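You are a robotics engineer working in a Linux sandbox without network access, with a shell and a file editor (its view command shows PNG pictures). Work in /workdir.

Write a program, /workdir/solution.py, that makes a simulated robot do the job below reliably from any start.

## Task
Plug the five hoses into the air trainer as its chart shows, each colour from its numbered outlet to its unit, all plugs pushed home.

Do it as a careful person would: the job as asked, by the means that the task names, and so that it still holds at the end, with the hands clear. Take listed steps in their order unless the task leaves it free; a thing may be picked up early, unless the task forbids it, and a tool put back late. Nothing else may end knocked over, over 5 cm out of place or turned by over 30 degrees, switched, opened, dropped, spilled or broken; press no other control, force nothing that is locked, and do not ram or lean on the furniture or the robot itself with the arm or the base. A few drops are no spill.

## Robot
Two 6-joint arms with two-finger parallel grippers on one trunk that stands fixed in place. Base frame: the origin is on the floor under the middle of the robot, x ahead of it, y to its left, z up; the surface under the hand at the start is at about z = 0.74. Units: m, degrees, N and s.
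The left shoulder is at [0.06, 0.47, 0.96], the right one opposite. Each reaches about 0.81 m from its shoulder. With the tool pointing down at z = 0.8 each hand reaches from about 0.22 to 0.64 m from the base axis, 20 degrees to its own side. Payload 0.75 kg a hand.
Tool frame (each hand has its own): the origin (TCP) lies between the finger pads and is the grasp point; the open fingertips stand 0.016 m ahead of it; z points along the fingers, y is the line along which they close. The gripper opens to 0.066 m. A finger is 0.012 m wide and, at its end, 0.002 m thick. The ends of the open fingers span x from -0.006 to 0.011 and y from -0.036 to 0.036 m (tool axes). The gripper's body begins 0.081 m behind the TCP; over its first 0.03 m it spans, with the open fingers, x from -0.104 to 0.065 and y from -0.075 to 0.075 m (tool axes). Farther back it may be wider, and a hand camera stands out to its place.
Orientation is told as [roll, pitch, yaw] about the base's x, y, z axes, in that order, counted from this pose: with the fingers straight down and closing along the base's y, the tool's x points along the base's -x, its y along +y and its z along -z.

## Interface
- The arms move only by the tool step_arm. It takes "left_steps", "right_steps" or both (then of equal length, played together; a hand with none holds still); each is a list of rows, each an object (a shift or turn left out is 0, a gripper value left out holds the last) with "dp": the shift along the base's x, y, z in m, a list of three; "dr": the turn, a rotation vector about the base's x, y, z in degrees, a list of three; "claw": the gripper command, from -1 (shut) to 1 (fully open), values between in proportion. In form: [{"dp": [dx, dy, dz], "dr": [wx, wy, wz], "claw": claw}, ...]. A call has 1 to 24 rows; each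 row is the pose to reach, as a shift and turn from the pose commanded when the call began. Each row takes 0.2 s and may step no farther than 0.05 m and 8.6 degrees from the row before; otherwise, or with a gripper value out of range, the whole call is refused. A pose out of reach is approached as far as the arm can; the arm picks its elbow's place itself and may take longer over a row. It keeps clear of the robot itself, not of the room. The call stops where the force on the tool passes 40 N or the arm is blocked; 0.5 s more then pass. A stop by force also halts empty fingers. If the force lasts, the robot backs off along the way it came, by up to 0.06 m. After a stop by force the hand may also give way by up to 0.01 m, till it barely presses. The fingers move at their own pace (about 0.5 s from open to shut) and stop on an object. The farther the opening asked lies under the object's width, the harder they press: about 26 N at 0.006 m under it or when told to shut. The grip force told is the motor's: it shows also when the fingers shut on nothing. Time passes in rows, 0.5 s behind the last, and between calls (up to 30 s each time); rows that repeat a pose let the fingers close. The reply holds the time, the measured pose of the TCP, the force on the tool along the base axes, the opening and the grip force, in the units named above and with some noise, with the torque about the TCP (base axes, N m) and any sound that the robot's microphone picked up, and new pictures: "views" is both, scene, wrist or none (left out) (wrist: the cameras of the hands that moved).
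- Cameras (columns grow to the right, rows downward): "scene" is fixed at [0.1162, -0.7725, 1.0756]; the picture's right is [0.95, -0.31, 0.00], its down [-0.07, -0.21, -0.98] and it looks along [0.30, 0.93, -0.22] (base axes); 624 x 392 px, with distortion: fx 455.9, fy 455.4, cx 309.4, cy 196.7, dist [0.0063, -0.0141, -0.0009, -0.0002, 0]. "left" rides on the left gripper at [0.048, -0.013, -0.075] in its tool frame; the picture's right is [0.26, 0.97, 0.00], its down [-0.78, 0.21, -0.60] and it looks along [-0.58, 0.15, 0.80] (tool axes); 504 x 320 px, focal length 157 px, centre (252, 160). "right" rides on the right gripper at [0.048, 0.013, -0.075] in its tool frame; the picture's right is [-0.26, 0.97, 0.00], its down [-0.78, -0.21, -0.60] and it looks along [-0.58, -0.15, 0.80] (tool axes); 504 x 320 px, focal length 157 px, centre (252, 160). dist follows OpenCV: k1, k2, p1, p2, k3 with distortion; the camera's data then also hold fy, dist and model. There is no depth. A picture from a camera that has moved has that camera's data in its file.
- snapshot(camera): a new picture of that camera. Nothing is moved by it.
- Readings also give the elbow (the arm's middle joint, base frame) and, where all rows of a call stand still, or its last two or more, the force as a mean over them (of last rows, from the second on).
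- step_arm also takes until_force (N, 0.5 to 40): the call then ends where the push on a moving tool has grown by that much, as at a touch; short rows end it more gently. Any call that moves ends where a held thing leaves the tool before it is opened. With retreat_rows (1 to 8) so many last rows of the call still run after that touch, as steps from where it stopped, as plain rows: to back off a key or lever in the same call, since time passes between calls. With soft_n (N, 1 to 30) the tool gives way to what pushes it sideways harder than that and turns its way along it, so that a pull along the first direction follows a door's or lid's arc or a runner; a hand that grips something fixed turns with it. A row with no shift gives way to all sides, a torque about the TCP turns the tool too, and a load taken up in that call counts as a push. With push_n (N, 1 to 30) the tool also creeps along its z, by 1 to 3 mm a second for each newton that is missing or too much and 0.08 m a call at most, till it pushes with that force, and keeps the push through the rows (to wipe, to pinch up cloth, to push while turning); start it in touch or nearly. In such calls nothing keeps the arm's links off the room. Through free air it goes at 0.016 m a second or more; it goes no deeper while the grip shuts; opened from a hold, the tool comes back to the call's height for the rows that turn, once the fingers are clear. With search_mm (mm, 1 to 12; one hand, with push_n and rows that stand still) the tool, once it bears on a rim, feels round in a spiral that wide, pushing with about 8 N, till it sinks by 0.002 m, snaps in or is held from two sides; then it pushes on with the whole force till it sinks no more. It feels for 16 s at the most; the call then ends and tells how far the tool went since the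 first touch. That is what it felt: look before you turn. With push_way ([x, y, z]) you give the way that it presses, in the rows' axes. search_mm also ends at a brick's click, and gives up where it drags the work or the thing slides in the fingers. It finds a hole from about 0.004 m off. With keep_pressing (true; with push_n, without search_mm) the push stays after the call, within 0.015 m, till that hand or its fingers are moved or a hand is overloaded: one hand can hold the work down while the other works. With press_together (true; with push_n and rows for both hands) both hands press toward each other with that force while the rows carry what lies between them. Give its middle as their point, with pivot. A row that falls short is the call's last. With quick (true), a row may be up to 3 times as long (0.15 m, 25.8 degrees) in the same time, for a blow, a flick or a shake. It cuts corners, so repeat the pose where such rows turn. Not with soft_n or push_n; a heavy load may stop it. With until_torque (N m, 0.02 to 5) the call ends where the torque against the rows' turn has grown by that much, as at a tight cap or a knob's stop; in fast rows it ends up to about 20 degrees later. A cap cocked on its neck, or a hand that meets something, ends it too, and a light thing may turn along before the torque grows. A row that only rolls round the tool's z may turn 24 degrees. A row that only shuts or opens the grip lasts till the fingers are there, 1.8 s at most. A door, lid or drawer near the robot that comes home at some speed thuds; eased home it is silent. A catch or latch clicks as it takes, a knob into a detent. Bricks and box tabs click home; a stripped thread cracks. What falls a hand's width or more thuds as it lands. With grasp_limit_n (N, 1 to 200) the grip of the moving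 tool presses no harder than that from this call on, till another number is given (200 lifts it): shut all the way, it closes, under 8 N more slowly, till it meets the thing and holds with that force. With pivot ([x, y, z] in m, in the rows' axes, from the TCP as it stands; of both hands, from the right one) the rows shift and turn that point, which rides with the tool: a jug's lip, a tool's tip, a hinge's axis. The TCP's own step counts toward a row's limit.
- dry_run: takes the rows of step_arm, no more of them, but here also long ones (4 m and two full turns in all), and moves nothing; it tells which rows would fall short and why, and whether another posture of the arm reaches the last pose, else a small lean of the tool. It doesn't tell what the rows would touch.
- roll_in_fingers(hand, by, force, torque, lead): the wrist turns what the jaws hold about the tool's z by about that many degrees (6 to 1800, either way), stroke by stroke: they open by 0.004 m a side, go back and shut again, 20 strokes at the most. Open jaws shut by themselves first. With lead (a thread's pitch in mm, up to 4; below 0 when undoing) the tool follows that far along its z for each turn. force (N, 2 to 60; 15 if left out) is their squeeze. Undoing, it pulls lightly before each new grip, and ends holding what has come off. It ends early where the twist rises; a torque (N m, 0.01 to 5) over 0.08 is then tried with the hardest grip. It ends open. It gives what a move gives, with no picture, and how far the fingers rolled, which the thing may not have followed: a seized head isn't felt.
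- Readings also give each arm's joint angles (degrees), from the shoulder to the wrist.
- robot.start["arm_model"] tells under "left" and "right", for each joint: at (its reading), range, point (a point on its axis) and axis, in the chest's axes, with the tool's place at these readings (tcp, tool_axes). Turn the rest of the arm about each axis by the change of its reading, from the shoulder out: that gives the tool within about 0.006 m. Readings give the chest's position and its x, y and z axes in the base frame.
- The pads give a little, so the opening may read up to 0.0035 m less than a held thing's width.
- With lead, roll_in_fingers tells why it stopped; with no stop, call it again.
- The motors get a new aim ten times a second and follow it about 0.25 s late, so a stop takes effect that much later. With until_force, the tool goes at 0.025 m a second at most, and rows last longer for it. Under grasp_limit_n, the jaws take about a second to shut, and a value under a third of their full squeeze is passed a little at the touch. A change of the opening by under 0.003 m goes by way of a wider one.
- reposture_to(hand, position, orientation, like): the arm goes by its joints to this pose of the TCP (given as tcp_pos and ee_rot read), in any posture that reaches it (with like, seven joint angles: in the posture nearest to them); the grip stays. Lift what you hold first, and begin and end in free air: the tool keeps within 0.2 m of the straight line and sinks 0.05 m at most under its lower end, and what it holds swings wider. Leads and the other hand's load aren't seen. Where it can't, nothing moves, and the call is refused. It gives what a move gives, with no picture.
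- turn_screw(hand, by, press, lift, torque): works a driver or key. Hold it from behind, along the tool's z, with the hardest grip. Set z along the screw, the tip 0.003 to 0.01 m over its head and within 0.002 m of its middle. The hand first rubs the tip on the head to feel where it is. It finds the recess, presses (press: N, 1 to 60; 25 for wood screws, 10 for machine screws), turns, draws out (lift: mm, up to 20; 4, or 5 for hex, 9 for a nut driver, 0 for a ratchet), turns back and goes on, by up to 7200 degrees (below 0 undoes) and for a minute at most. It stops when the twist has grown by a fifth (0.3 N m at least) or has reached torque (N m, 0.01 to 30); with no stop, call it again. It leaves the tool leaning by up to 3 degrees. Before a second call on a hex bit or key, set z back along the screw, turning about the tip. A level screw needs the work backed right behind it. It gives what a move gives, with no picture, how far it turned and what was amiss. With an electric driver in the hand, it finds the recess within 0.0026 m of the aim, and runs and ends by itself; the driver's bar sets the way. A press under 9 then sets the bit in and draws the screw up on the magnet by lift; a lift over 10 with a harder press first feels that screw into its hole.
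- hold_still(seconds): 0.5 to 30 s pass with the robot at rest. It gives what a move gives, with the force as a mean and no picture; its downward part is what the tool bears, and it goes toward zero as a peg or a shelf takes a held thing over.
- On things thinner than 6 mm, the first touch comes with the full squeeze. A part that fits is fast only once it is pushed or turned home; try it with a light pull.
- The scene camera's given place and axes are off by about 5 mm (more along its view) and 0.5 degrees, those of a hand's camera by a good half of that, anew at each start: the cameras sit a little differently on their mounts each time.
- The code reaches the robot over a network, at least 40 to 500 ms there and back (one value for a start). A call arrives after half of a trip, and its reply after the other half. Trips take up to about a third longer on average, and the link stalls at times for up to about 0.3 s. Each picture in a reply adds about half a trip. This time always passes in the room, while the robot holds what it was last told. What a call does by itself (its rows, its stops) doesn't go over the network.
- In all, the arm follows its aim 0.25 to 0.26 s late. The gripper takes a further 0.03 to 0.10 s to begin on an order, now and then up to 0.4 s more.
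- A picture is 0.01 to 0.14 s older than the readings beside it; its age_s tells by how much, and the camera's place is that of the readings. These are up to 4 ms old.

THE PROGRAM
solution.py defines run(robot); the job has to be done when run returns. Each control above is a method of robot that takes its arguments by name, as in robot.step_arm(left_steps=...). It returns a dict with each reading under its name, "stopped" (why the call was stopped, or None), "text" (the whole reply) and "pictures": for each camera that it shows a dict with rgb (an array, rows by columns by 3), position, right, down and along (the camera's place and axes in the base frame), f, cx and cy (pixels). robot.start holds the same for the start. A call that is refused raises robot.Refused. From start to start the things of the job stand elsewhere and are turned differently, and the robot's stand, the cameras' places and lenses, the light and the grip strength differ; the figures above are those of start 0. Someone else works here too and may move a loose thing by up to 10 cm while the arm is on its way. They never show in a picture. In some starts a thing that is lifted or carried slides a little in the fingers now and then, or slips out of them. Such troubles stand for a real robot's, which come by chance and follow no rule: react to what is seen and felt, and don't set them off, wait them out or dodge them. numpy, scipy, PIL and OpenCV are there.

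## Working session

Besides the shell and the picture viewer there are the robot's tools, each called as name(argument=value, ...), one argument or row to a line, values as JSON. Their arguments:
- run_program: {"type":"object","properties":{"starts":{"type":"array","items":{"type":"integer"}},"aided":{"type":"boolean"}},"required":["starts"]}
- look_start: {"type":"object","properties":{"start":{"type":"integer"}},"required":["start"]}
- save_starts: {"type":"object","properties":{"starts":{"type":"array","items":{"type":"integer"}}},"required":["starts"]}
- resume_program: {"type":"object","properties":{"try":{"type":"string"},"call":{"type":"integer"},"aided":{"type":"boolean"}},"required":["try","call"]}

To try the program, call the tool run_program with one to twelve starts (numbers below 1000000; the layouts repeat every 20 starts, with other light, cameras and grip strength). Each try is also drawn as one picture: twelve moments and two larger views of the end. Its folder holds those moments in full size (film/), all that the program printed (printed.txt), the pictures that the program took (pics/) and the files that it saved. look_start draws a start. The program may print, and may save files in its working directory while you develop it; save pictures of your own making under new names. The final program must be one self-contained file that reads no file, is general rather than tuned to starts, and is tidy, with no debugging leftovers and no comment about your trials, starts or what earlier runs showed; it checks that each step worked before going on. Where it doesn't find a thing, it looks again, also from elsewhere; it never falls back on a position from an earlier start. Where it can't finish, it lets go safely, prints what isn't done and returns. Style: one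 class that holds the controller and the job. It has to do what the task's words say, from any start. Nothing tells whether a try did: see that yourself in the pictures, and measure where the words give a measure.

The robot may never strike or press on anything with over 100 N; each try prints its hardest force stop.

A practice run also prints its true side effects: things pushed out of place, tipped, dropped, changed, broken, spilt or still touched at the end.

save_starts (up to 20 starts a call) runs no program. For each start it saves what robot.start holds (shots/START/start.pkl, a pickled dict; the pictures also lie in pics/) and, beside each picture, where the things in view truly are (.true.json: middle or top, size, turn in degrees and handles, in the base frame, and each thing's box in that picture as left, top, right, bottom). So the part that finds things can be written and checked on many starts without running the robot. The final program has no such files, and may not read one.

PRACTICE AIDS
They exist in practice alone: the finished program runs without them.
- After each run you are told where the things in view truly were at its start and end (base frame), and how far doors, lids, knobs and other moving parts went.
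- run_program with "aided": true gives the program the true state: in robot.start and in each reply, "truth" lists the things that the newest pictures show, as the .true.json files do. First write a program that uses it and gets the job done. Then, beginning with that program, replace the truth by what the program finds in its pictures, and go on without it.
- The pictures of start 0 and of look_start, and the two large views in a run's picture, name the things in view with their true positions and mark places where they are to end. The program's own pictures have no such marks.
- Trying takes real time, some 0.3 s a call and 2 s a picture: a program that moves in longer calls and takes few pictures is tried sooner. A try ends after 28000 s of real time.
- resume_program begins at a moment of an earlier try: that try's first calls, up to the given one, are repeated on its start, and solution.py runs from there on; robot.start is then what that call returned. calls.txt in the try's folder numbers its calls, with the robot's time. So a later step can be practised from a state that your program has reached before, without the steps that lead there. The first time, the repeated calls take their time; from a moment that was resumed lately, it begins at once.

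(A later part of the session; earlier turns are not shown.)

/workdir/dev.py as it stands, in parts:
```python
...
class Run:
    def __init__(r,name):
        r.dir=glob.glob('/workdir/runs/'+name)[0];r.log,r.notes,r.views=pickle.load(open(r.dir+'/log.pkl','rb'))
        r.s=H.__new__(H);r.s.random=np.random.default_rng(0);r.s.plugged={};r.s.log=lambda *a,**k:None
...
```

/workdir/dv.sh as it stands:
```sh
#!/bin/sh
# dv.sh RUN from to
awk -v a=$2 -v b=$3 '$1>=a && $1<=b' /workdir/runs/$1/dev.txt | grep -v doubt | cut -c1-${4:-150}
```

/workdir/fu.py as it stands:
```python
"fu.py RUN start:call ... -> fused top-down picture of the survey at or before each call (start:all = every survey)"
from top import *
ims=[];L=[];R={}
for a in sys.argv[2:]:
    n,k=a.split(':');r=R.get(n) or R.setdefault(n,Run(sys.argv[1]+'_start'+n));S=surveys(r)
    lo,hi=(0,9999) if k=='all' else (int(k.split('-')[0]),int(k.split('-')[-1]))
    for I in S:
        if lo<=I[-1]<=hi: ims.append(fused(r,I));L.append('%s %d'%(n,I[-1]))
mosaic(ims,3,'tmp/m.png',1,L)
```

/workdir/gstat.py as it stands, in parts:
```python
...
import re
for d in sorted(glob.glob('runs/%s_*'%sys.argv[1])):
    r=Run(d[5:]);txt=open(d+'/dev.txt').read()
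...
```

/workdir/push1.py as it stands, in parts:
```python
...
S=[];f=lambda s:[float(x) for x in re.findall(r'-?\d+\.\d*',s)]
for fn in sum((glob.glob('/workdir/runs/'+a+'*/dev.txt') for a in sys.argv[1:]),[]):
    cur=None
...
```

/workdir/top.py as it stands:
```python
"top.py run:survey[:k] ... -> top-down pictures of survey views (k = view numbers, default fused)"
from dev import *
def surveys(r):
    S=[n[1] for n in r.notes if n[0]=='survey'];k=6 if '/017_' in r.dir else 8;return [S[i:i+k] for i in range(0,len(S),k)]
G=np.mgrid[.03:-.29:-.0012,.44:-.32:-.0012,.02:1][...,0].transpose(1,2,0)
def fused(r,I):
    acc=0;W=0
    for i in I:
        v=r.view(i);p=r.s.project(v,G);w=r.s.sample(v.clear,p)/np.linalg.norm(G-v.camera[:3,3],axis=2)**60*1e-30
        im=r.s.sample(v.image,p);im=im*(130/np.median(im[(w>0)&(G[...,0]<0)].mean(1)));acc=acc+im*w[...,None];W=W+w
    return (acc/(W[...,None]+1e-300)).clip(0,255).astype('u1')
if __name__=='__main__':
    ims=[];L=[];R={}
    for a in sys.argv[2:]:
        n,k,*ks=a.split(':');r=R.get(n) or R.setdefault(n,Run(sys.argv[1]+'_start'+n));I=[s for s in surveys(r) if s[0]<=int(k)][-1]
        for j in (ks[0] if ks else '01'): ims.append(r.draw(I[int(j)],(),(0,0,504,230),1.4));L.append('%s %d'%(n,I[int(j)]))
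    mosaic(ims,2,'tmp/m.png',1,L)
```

View /workdir/tmp/m.png

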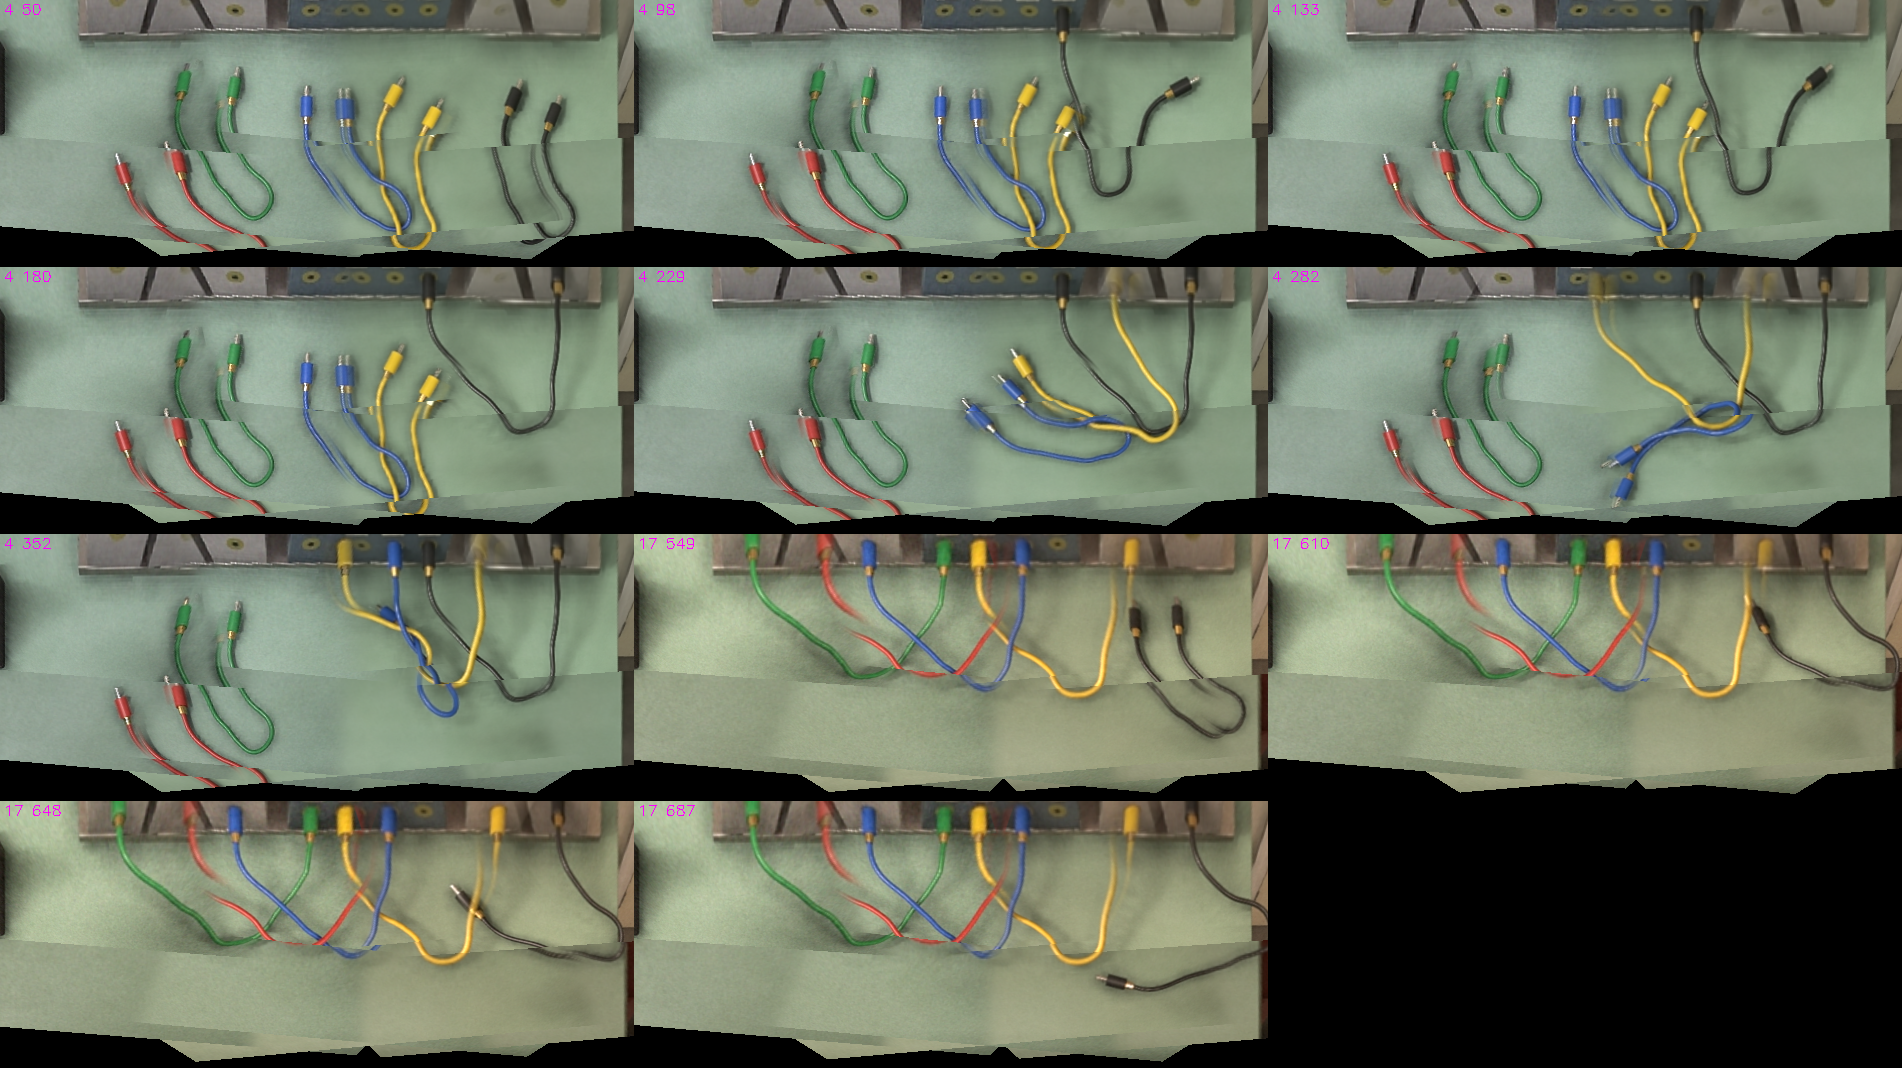

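```bash
cd /workdir && sh dv.sh 020_start18 308 382 200 | cut -c1-150 | sed -E "s/survey \{.*\}/survey/"; echo ...; sh dv.sh 020_start18 500 830 200 | grep -v -E "push |  at |closed|aimed|again \(" | cut -c1-150 | sed -E "s/survey \{.*\}/survey/"; echo; sh dv.sh 020_start3 150 166 150; echo; sh dv.sh 020_start0 100 125 150
```

```text
308 seek yellow [-0.13 -0.04  0.  ]
308   yellow 4 (-130.0 -43.0 11.7 h50 p-4) score 0.48 drawback -12.0 right t26 o0.030 s4 cost 0.4
308 TAKE yellow 4 4 right
311 again (-130.1 -42.1 12.9 h45 p-9) 0.50
311 refined (-130.4 -42.1 10.3 h49 p-18) true(-129.2 -41.4 8.6 h50 p0)
311   grip 26 0.03 4 cost 0.2 [-132.64  -44.75   20.96]
316   at [0.01 1.55 0.4 ] [-1.8 -3.6  0.7]
316   at [0.01 1.55 0.4 ] [-1.8 -3.6  0.7]
317   closed 0.0137
324 hold 0.0137 (-38.6 36.7 47.7 h0 p-0) (-39.1 37.2 47.9 h-2 p6) true(-36.0 37.1 45.8 h-4 p17)
331   aimed 16 [-2.28  1.99  1.86] [ 3.9  6.3 -2.5]
332     push 1 [-1.61 36.31 47.44] [-4.13 -3.84  1.13] 0.0137 False 
333     push 3 [-1.04 35.87 46.45] [-5.48 -1.84  0.69] 0.0137 False 
334     push 5 [-0.84 35.88 46.34] [-6.43 -2.02  0.02] 0.0137 False 
335     push 7 [-0.5  36.34 46.37] [-8.99 -2.95  0.62] 0.0137 False 
336     push 9 [ 1.02 36.56 46.55] [-8.34 -0.42 -0.46] 0.0137 False 
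337     push 11 [ 2.21 36.41 46.77] [-10.6   -0.91   0.09] 0.0137 False 
338     push 13 [ 2.8  36.54 46.6 ] [-9.98  2.71 -0.15] 0.0137 False 
339     push 15 [ 5.35 35.88 48.09] [-13.49  -0.55   0.31] 0.0137 False 
340     push 17 [ 5.75 35.83 48.8 ] [-16.63  -1.69   1.29] 0.0137 False 
341     push 19 [ 5.95 35.92 49.01] [-18.69  -1.7   -0.4 ] 0.0137 False stopped in row 4 (right hand): the arm was blocked; the commanded pose is now 
348 seat 4 yellow 0.56 (-18.1 35.0 47.9 h2 p-0) true(-18.0 34.9 48.0 h2 p1)
348 PUSH AGAIN 4 0.007833805629812625
354   at [ 1.21 -0.7   1.88] [-4.5  4.6  0.5]
356   at [ 4.44 -2.11  4.29] [-1.8  1.7 -2.1]
356 TROUBLE something lies under the fingertips
361 seat 4 yellow 0.60 (-18.1 34.8 47.9 h2 p0) true(-18.0 34.9 48.0 h2 p1)
361 PUSH AGAIN 4 0.007869865922439455
368   at [ 1.42 -1.08 -0.24] [-1.9  1.9  1.9]
368   at [ 1.42 -1.08 -0.24] [-1.9  1.9  1.9]
370     repush 5 [-21.11  35.81  59.55] [-9.29  4.71  3.31] 0.0137 False 
371     repush 7 [-20.92  35.91  59.65] [-8.65  2.16  2.34] 0.0137 False 
372     repush 9 [-20.32  35.89  59.62] [-8.52 -0.77  2.44] 0.0137 False 
373     repush 11 [-19.93  35.89  59.61] [-10.51  -0.33   2.66] 0.0137 False 
374     repush 13 [-19.56  35.88  59.47] [-16.13   4.18   0.6 ] 0.0137 False 
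375     repush 15 [-15.61  36.55  60.09] [-12.88  -0.26  -1.93] 0.0137 True 
381 seat 4 yellow 0.65 (-11.5 35.7 48.0 h1 p0) true(-12.0 36.0 48.0 h1 p0)
...
502 survey 2
502   red 5 (-66.5 230.5 8.9 h10 p4) score 0.54 drawback 0.0 left t20 o0.030 s5 cost 1.6
502 TAKE red 5 5 left
505 refined (-69.2 230.6 7.4 h10 p-0) true(-69.0 230.6 7.0 h9 p0)
505   grip 20 0.025 5 cost 1.9 [-73.05 228.39  19.53]
517 hold 0.0137 (-25.6 12.0 46.3 h1 p-0) (-24.1 12.4 46.3 h-1 p-3) true(-25.0 12.0 45.1 h6 p-19)
518 TROUBLE the left hand was stopped: stopped in row 4 (left hand): the arm was blocked; the commanded pose is now the measured one
520 ['heard: pop']
541 survey 2
541   tug red left at [-161.54  103.08   16.3 ] by [-45.92 110.87   0.  ] cost 6.5
548 seek red [-0.13 -0.02  0.  ]
548   red 1 (-130.0 -30.5 12.5 h-79 p-15) score 0.40 drawback 0.0 right t10 o0.025 sNone cost 8.2
548   tug red left at [-128.11    8.69   16.3 ] by [22.96 55.43  0.  ] cost 7.2
548 TAKE red 1 tug left
552   grip 0 0.02 [-0.05  0.11  0.  ] cost 7.5 [-142.64   62.37   16.3 ]
582 survey 2
582   red 1 (-156.7 85.9 9.4 h-78 p-5) score 0.78 drawback 0.2 left t33 o0.030 s1 cost 1.0
582   red 5 (-192.2 79.8 9.3 h-67 p-4) score 0.80 drawback 0.4 left t20 o0.030 s5 cost 0.7
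582 TAKE red 5 5 left
585 refined (-191.1 80.1 7.4 h-68 p1) true(-191.8 79.9 7.9 h-69 p0)
585   grip 20 0.03 5 cost 1.0 [-191.39   84.72   19.47]
599 hold 0.0137 (-37.9 -0.1 47.8 h0 p-0) (-38.4 -0.3 47.5 h-2 p-4) true(-38.0 -0.9 47.2 h0 p-2)
619 seat 5 red 0.61 (-10.5 0.7 48.1 h0 p0) true(-12.0 -0.0 48.0 h0 p-1)
635 survey 1
635   red 1 (-24.0 30.5 8.8 h-9 p5) score 0.47 drawback -12.0 left t33 o0.030 s1 cost 22.2
635   tug red left at [-82.35  36.34  16.22] by [-55.43  22.96   0.  ] cost 8.4
635 TAKE red 1 tug left
638   grip 0 0.02 [-0.06  0.    0.  ] cost 7.5 [-82.35  36.34  16.22]
666 survey 1
666   red 1 (-96.2 115.7 8.6 h51 p-3) score 0.69 drawback -12.0 left t33 o0.021 s1 cost 3.1
666 TAKE red 1 1 left
670 refined (-97.1 115.7 7.2 h52 p2) true(-97.2 116.4 7.9 h53 p0)
670   grip 33 0.025 1 cost 3.4 [-103.71  111.85   18.58]
683 hold 0.0133 (-36.5 227.4 48.0 h0 p0) (-35.4 227.4 47.8 h0 p1) true(-36.0 227.0 48.0 h0 p1)
701 seat 1 red 0.65 (-11.4 227.8 48.0 h1 p0) true(-12.0 228.0 48.0 h1 p0)
703 seat 0 green 0.75 (-15.3 302.6 47.9 h-0 p0) true(-15.0 303.0 48.0 h0 p1)
703 PUSH AGAIN 0 0.010702073784500249
722 seat 0 green 0.76 (-12.4 302.5 47.9 h0 p0) true(-12.0 303.0 48.0 h0 p0)
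724 seat 1 red 0.65 (-11.7 227.7 48.0 h1 p0) true(-12.0 228.0 48.0 h1 p0)
726 seat 2 blue 0.74 (-13.0 152.6 47.9 h0 p0) true(-12.0 153.0 48.0 h1 p1)
726 PUSH AGAIN 2 0.012984887358189898
745 seat 2 blue 0.65 (-12.8 152.9 47.9 h-0 p0) true(-12.0 153.0 48.0 h0 p1)
749 seat 3 green EMPTY 0.00
751 seat 4 yellow 0.58 (-13.4 35.6 48.0 h2 p0) true(-14.0 35.9 48.0 h1 p0)
751 PUSH AGAIN 4 0.012612483180792894
771 seat 4 yellow 0.51 (-11.4 36.1 48.0 h1 p0) true(-12.0 36.0 48.0 h0 p0)
774 seat 5 red 0.64 (-11.0 1.0 48.1 h1 p0) true(-12.0 1.0 48.0 h-1 p0)
776 seat 6 blue 0.67 (-13.2 -34.8 48.0 h-2 p0) true(-13.0 -34.9 48.0 h-3 p1)
776 PUSH AGAIN 6 0.012786475480884765
795 seat 6 blue 0.63 (-12.6 -35.2 48.0 h-1 p0) true(-12.0 -36.0 48.0 h-2 p0)
797 seat 7 black 0.57 (-12.6 -72.4 48.0 h1 p0) true(-12.0 -72.0 48.0 h1 p1)
799 seat 8 yellow 0.65 (-11.9 -151.0 48.0 h-2 p0) true(-12.0 -150.9 48.0 h-2 p0)
801 seat 9 black 0.49 (-12.3 -231.3 48.0 h-1 p0) true(-12.0 -232.0 48.0 h-1 p0)
817 survey 1
817   green 3 (-83.3 157.5 6.6 h21 p0) score 0.40 drawback -12.0 left t20 o0.021 s3 cost 2.1
824 seek green [-0.08  0.16  0.  ]
824   green 3 (-84.6 156.4 12.1 h23 p4) score 0.32 drawback -12.0 left t20 o0.021 s3 cost 2.5
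824 TAKE green 3 3 left
827 refined (-84.2 157.0 8.1 h22 p7) true(-83.8 157.3 8.8 h21 p5)
827   grip 20 0.021 3 cost 2.7 [-85.45 154.88  19.43]

151 survey {4: 'yellow', 8: 'yellow'} 8
151   black 7 (-117.9 -170.3 10.1 h22 p-10) score 0.54 drawback 0.4 right t20 o0.030 s7 cost 0.3
151 TAKE black 7 7 right
154 again (-118.2 -170.3 9.9 h22 p-8) 0.67
154 refined (-120.2 -170.1 7.7 h20 p-2) true(-119.9 -169.7 7.1 h17 p0)
154   grip 10 0.03 7 cost 0.8 [-122.01 -170.73   19.68]
159   at [-0.07  0.29 -0.05] [1.3 0.  0.6]
159   at [-0.07  0.29 -0.05] [1.3 0.  0.6]
160   closed 0.0136
163 TROUBLE the right hand was stopped: stopped in row 1 (right hand): the held thing left the tool; the commanded pose is now the measured one

102 again (-56.3 -210.6 8.8 h-59 p-7) 0.82
102 refined (-58.4 -207.8 7.2 h-56 p-0) true(-58.1 -208.3 8.0 h-57 p0)
102   grip 20 0.03 None cost 4.6 [ -61.99 -205.1    19.53]
110   at [-0.3   1.59 -0.25] [-1.7 -2.4  1.2]
110   at [-0.3   1.59 -0.25] [-1.7 -2.4  1.2]
111   closed 0.0136
115 lay (-140.0 -194.8 7.5 h-21 p0) 0
121 ['heard: thud']
```

```bash
cd /workdir && python fu.py 020 18:240-830
```

```text
(no output)
```

View /workdir/tmp/m.png

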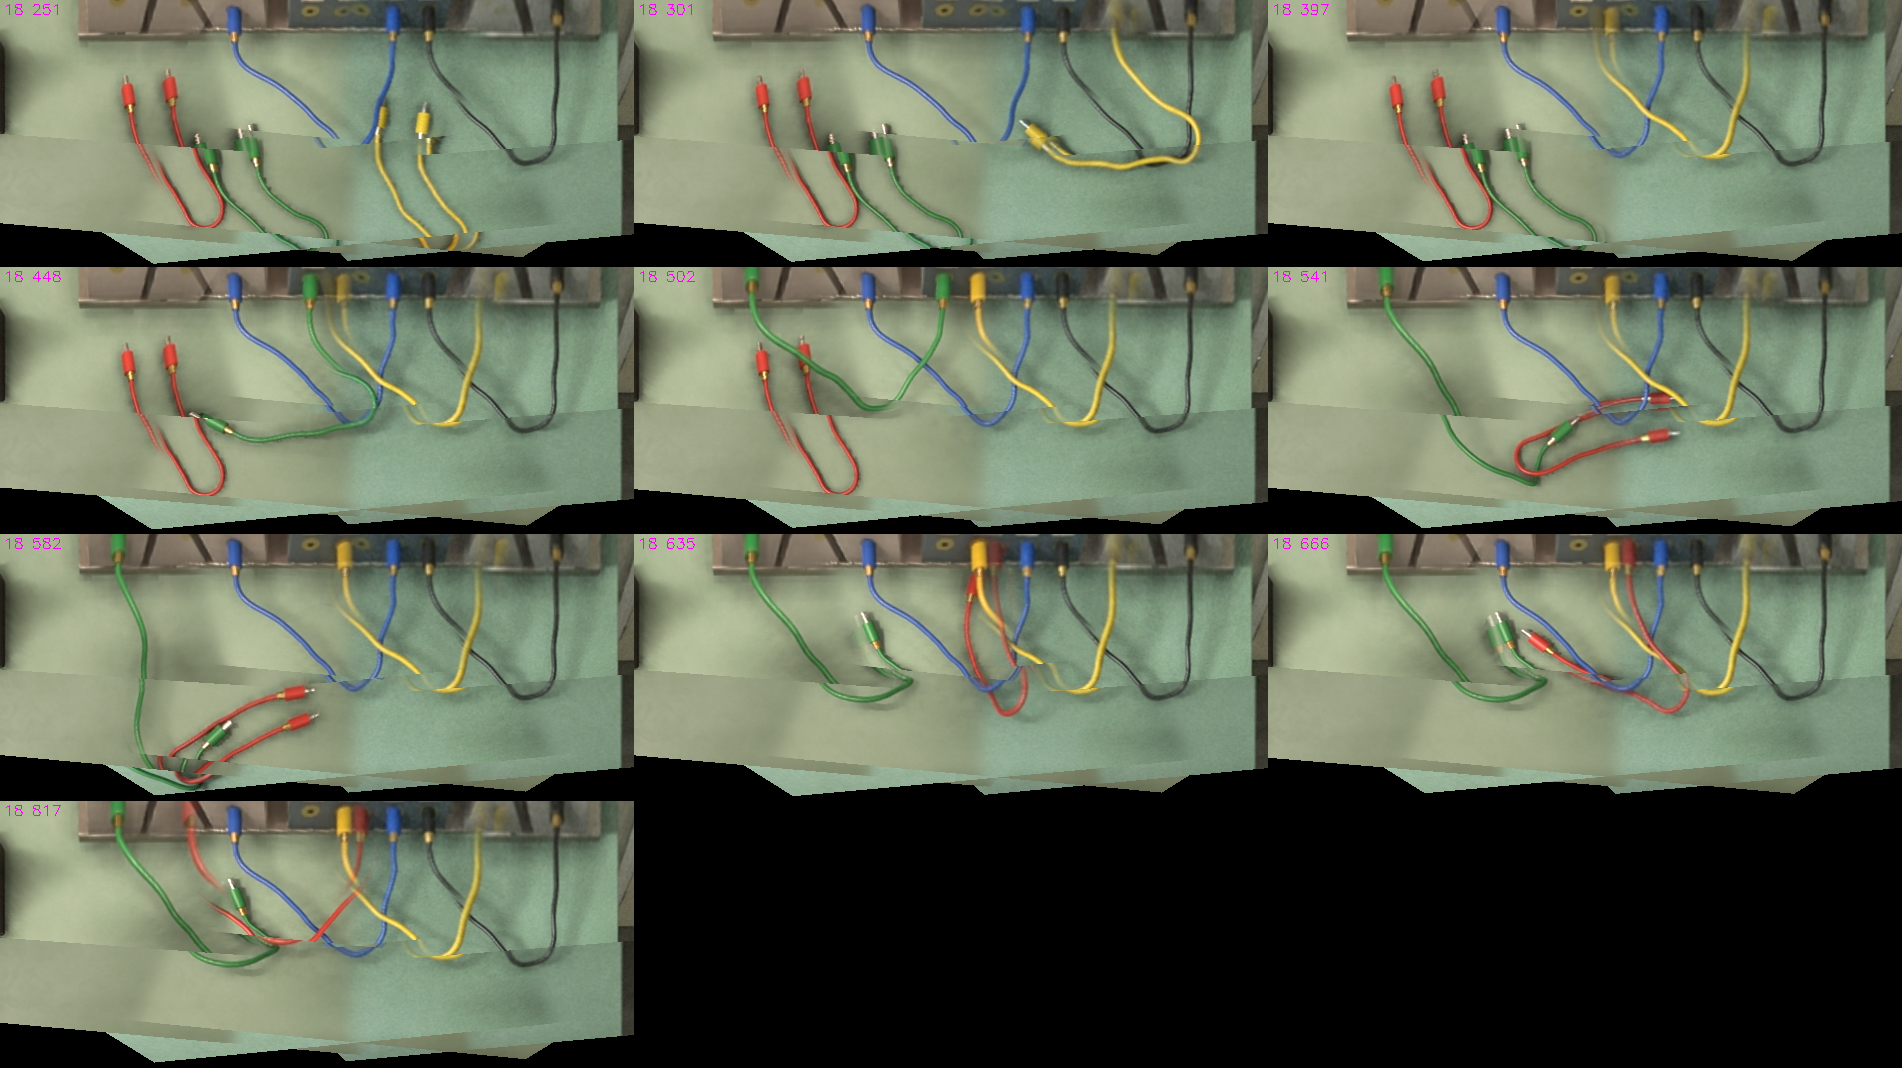

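```bash
cd /workdir
cat > twin.py <<'E'
"twin.py RUN... : where the twin goes when a first plug is plugged in"
from dev import *
import re,json
out=[]
for R in sys.argv[1:]:
  for d in sorted(glob.glob('runs/%s_*'%R)):
    if not os.path.exists(d+'/log.pkl'): continue
    r=Run(d[5:]);o=list(r.views.values())[-1]['origin'];lines=open(d+'/dev.txt').read().split('\n')
    S=[(int(l.split()[0]),eval(l[l.index('{'):l.index('}')+1])) for l in lines if re.match(r'\d+ survey',l)]
    def plugs(i,c):
        best=[]
        for j in [j for j in r.views if i-17<j<=i]:
            for t in r.log[j][2].get('truth',[]):
                if c in t['name'] and 'plug' in t['name']:
                    p=(o+t['centre'])*1000
                    if all(np.linalg.norm(p-q[:3])>8 for q in best): best.append(np.r_[p,(t['yaw']+90+90)%180-90])
        return best
    for l in lines:
        m=re.match(r'(\d+) TAKE (\w+) (\d) (\d)',l)
        if not m: continue
        i,c,s=int(m[1]),m[2],int(m[3]);a=[x for x in S if x[0]<=i][-1];b=[x for x in S if x[0]>i]
        if not b or c in a[1].values() or s not in b[0][1]: continue
        ref=[x for x in lines if re.match(r'\d+ refined',x) and int(x.split()[0])>i][0];f=np.array([float(x) for x in re.findall(r'-?[\d.]+',ref.split('refined')[1])[:4]])
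        A,B=plugs(a[0],c),plugs(b[0][0],c)
        if len(A)<2 or len(B)<2: continue
        t0=max(A,key=lambda p:np.linalg.norm(p[:2]-f[:2]));t1=min(B,key=lambda p:p[2]);ys=H.SOCKET_Y[s]*1000
        side=1 if s in (3,5,6,8,9) else -1
        out.append((d[5:],c,s,side,ys,f,t0,t1,sorted(a[1])))
pickle.dump(out,open('tmp/twin_%s.pkl'%sys.argv[1],'wb'))
for n,c,s,side,ys,f,t0,t1,pl in sorted(out,key=lambda x:(x[3],-x[3]*(x[4]-x[5][1]))):
    h=np.radians((f[3]+t0[3])/2);d=np.array([-12-f[0],ys-f[1]])
    print('%s %s%d out %4.0f x %4.0f h %4.0f | ax %4.0f lat %4.0f | twin x %4.0f off %4.0f h %3.0f z %2.0f'%(n.replace('_start','/'),c[:3],s,-side*d[1],f[0],side*np.degrees(h),d@[np.cos(h),np.sin(h)],-side*(d@[-np.sin(h),np.cos(h)]),t1[0],side*(t1[1]-ys),side*t1[3],t1[2]))
E
python twin.py 019 020
```

```text
020/8 yel4 out   42 x  -69 h  -24 | ax   69 lat   15 | twin x  -37 off   93 h  23 z  8
020/10 gre0 out   57 x  -40 h    0 | ax   27 lat   58 | twin x  -33 off  109 h  36 z  8
020/17 yel4 out   58 x  -59 h  -16 | ax   61 lat   43 | twin x  -25 off  103 h  32 z  8
019/13 yel4 out   65 x -101 h  -22 | ax  107 lat   27 | twin x  -35 off  198 h  54 z 10
020/1 yel4 out   65 x -146 h  -30 | ax  149 lat   -9 | twin x  -26 off   80 h  24 z  8
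019/9 bla7 out   72 x -148 h   10 | ax  120 lat   96 | twin x  -48 off  127 h  50 z  8
020/10 bla7 out   74 x  -70 h   16 | ax   36 lat   87 | twin x  -44 off  123 h  47 z  8
020/1 blu2 out   76 x -132 h   -2 | ax  123 lat   70 | twin x  -45 off  124 h  47 z  8
020/10 blu2 out   78 x -163 h  -38 | ax  167 lat  -31 | twin x  -25 off   49 h   4 z  8
020/16 bla7 out   78 x  -68 h   35 | ax    1 lat   96 | twin x  -44 off  124 h  47 z  8
019/6 bla7 out   79 x  -46 h   -0 | ax   34 lat   79 | twin x  -49 off  128 h  51 z  8
019/7 blu2 out   80 x  -64 h   21 | ax   20 lat   93 | twin x  -41 off  127 h  47 z  8
020/11 bla7 out   81 x  -73 h  -28 | ax   92 lat   43 | twin x  -34 off  110 h  38 z  8
020/19 bla7 out   92 x -110 h  -27 | ax  129 lat   37 | twin x  -49 off  125 h  49 z  8
019/7 bla7 out   92 x  -69 h    3 | ax   52 lat   95 | twin x  -57 off  135 h  56 z  8
019/12 bla7 out   93 x  -85 h  -18 | ax   98 lat   66 | twin x  -52 off  129 h  52 z  8
019/6 gre0 out   93 x  -97 h  -18 | ax  111 lat   62 | twin x  -46 off  132 h  50 z  8
020/1 gre0 out   95 x -110 h  -21 | ax  126 lat   54 | twin x  -44 off  129 h  48 z  8
019/5 bla7 out   96 x -106 h  -32 | ax  131 lat   32 | twin x  -47 off  125 h  48 z  8
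020/4 bla7 out   99 x  -81 h   22 | ax   27 lat  118 | twin x  -65 off  144 h  61 z  8
020/10 yel4 out  109 x -120 h   44 | ax    2 lat  153 | twin x -150 off  113 h  63 z  8
019/13 gre0 out  112 x  -85 h  -14 | ax   97 lat   92 | twin x  -56 off  133 h  53 z  8
020/15 bla7 out  115 x -115 h  -26 | ax  143 lat   58 | twin x  -64 off  144 h  61 z  8
020/4 red1 out  115 x -151 h   13 | ax  110 lat  144 | twin x  -60 off  141 h  58 z  8
020/17 gre0 out  118 x  -70 h   -5 | ax   68 lat  113 | twin x  -21 off  116 h  35 z  7
019/13 bla7 out  121 x -102 h   17 | ax   51 lat  142 | twin x  -55 off  141 h  53 z  8
020/11 gre0 out  125 x  -55 h  -24 | ax   89 lat   98 | twin x  -52 off  -38 h -26 z  9
020/17 bla9 out   22 x  -61 h    3 | ax   48 lat   25 | twin x  -61 off   88 h  24 z  8
019/7 gre3 out   27 x -154 h  -62 | ax   92 lat -112 | twin x  -46 off   76 h  15 z  8
020/4 blu6 out   52 x -234 h   52 | ax   96 lat  207 | twin x  -65 off   10 h  44 z 11
020/8 blu6 out   56 x -137 h   22 | ax   94 lat  100 | twin x -153 off  107 h  59 z  8
019/13 blu6 out   59 x  -69 h   20 | ax   34 lat   75 | twin x  -88 off  110 h  37 z  8
019/14 blu6 out   64 x -105 h  -18 | ax  109 lat   31 | twin x  -81 off  109 h  28 z  8
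019/9 blu6 out   64 x -158 h   -0 | ax  147 lat   62 | twin x -156 off  113 h  65 z  8
019/9 gre3 out   64 x  -81 h   -7 | ax   77 lat   54 | twin x -100 off  104 h  39 z  8
020/18 gre3 out   64 x -144 h   14 | ax  113 lat   94 | twin x -152 off  113 h  62 z  8
019/9 yel8 out   65 x  -67 h    3 | ax   52 lat   68 | twin x  -82 off  112 h  32 z  8
020/18 bla9 out   68 x  -84 h  -22 | ax   92 lat   37 | twin x  -95 off  103 h  40 z  8
019/2 gre3 out   70 x -216 h   40 | ax  112 lat  184 | twin x  -92 off   26 h  17 z 11
019/2 bla9 out   71 x  -59 h   10 | ax   35 lat   78 | twin x -114 off  145 h  47 z  9
020/8 bla9 out   72 x  -96 h   13 | ax   66 lat   89 | twin x -117 off  106 h  49 z  8
020/4 yel8 out   77 x -111 h  -29 | ax  124 lat   20 | twin x  -85 off  128 h  32 z  8
019/2 yel8 out   77 x  -88 h   16 | ax   53 lat   95 | twin x -110 off  119 h  43 z  8
019/7 yel8 out   78 x -151 h  -18 | ax  156 lat   31 | twin x -141 off  109 h  56 z  8
019/6 yel8 out   79 x -116 h   -1 | ax  105 lat   77 | twin x -133 off  107 h  53 z  8
020/18 red5 out   80 x -191 h  -74 | ax  126 lat -150 | twin x  -24 off   28 h -16 z  8
019/2 blu6 out   84 x  -76 h  -28 | ax   96 lat   44 | twin x  -71 off  107 h  25 z  8
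020/18 yel8 out   85 x -116 h   -6 | ax  113 lat   72 | twin x -128 off  112 h  50 z  8
019/14 bla9 out   85 x  -51 h   27 | ax   -4 lat   94 | twin x  -96 off  107 h  39 z  8
020/19 blu6 out   86 x -109 h   -0 | ax   98 lat   85 | twin x -131 off  104 h  54 z  8
019/6 blu6 out   88 x  -67 h   12 | ax   36 lat   97 | twin x -110 off  103 h  42 z  8
019/14 gre3 out   89 x -204 h   45 | ax   73 lat  199 | twin x -161 off    9 h  51 z 10
020/4 gre3 out   90 x  -72 h  -11 | ax   76 lat   77 | twin x -106 off  104 h  42 z  8
019/5 blu6 out   91 x -102 h   12 | ax   70 lat  107 | twin x -129 off  111 h  52 z  8
019/5 yel8 out   91 x  -77 h  -16 | ax   87 lat   69 | twin x -109 off  107 h  41 z  8
019/12 blu6 out   91 x  -86 h   -4 | ax   80 lat   86 | twin x -122 off  103 h  44 z  8
020/16 yel8 out   93 x -129 h  -16 | ax  139 lat   56 | twin x -130 off  111 h  51 z  8
020/16 gre3 out   94 x  -55 h   -5 | ax   51 lat   90 | twin x -103 off  105 h  39 z  8
020/15 gre3 out   94 x -129 h    6 | ax  106 lat  106 | twin x -143 off  114 h  57 z  8
019/14 yel8 out   95 x -122 h    0 | ax  109 lat   96 | twin x -140 off  116 h  54 z  8
020/11 yel8 out   96 x -108 h  -12 | ax  114 lat   74 | twin x -125 off  112 h  48 z  8
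019/12 yel8 out   97 x -144 h   -7 | ax  143 lat   79 | twin x -141 off  122 h  56 z  8
020/8 gre3 out   97 x -139 h  -36 | ax  160 lat    4 | twin x -109 off  117 h  44 z  8
020/16 blu6 out  101 x -100 h    2 | ax   85 lat  104 | twin x -132 off  103 h  54 z  8
020/11 blu6 out  102 x -151 h  -14 | ax  160 lat   65 | twin x -145 off  112 h  57 z  8
020/15 blu6 out  104 x  -74 h   18 | ax   26 lat  118 | twin x -112 off  131 h  55 z  8
020/15 yel8 out  104 x -149 h  -22 | ax  166 lat   45 | twin x -139 off  114 h  55 z  8
019/5 gre3 out  104 x  -77 h  -13 | ax   86 lat   87 | twin x -119 off  104 h  45 z  8
019/12 gre3 out  105 x -112 h    7 | ax   85 lat  117 | twin x -138 off  112 h  54 z  8
020/19 yel8 out  113 x -121 h   -1 | ax  111 lat  111 | twin x -139 off  112 h  55 z  8
020/18 blu6 out  114 x  -88 h  -21 | ax  112 lat   80 | twin x -115 off   81 h  43 z  8
020/19 gre3 out  124 x  -88 h  -48 | ax  143 lat   27 | twin x -103 off   99 h  42 z  8
020/17 blu6 out  130 x -195 h  -16 | ax  211 lat   77 | twin x -119 off  106 h  50 z  8
020/10 red5 out  223 x -167 h   18 | ax   76 lat  260 | twin x -166 off  119 h  67 z  8
020/19 red5 out  242 x -166 h   24 | ax   42 lat  284 | twin x -162 off  112 h  68 z  8
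020/8 red5 out  243 x -111 h   34 | ax  -52 lat  257 | twin x -146 off  118 h  60 z  8
019/14 red5 out  264 x  -90 h  -28 | ax  191 lat  198 | twin x -175 off  142 h  76 z 10
019/7 red5 out  274 x  -75 h  -13 | ax  123 lat  253 | twin x -141 off  152 h  49 z  9
019/5 red5 out  275 x -112 h   -6 | ax  131 lat  262 | twin x -147 off  112 h  61 z  8
019/12 red5 out  278 x  -86 h   -6 | ax  105 lat  268 | twin x -139 off  116 h  57 z  8
020/15 red5 out  282 x -113 h    4 | ax   81 lat  288 | twin x -147 off  117 h  61 z  8
020/17 red5 out  292 x -112 h  -22 | ax  200 lat  236 | twin x -145 off  114 h  50 z  8
020/11 red5 out  294 x -180 h  -41 | ax  320 lat  112 | twin x -144 off  117 h  60 z  8
019/2 red5 out  300 x -101 h   27 | ax  -57 lat  308 | twin x -180 off  166 h  74 z  8
019/6 red5 out  305 x -135 h    4 | ax  104 lat  312 | twin x -148 off  112 h  62 z  8
019/13 red5 out  305 x  -52 h   16 | ax  -46 lat  304 | twin x -150 off  117 h  60 z  8
020/16 red5 out  306 x -111 h   32 | ax  -81 lat  311 | twin x -148 off  114 h  61 z  8
019/9 red5 out  313 x  -81 h   23 | ax  -59 lat  315 | twin x -140 off  118 h  57 z  8
```

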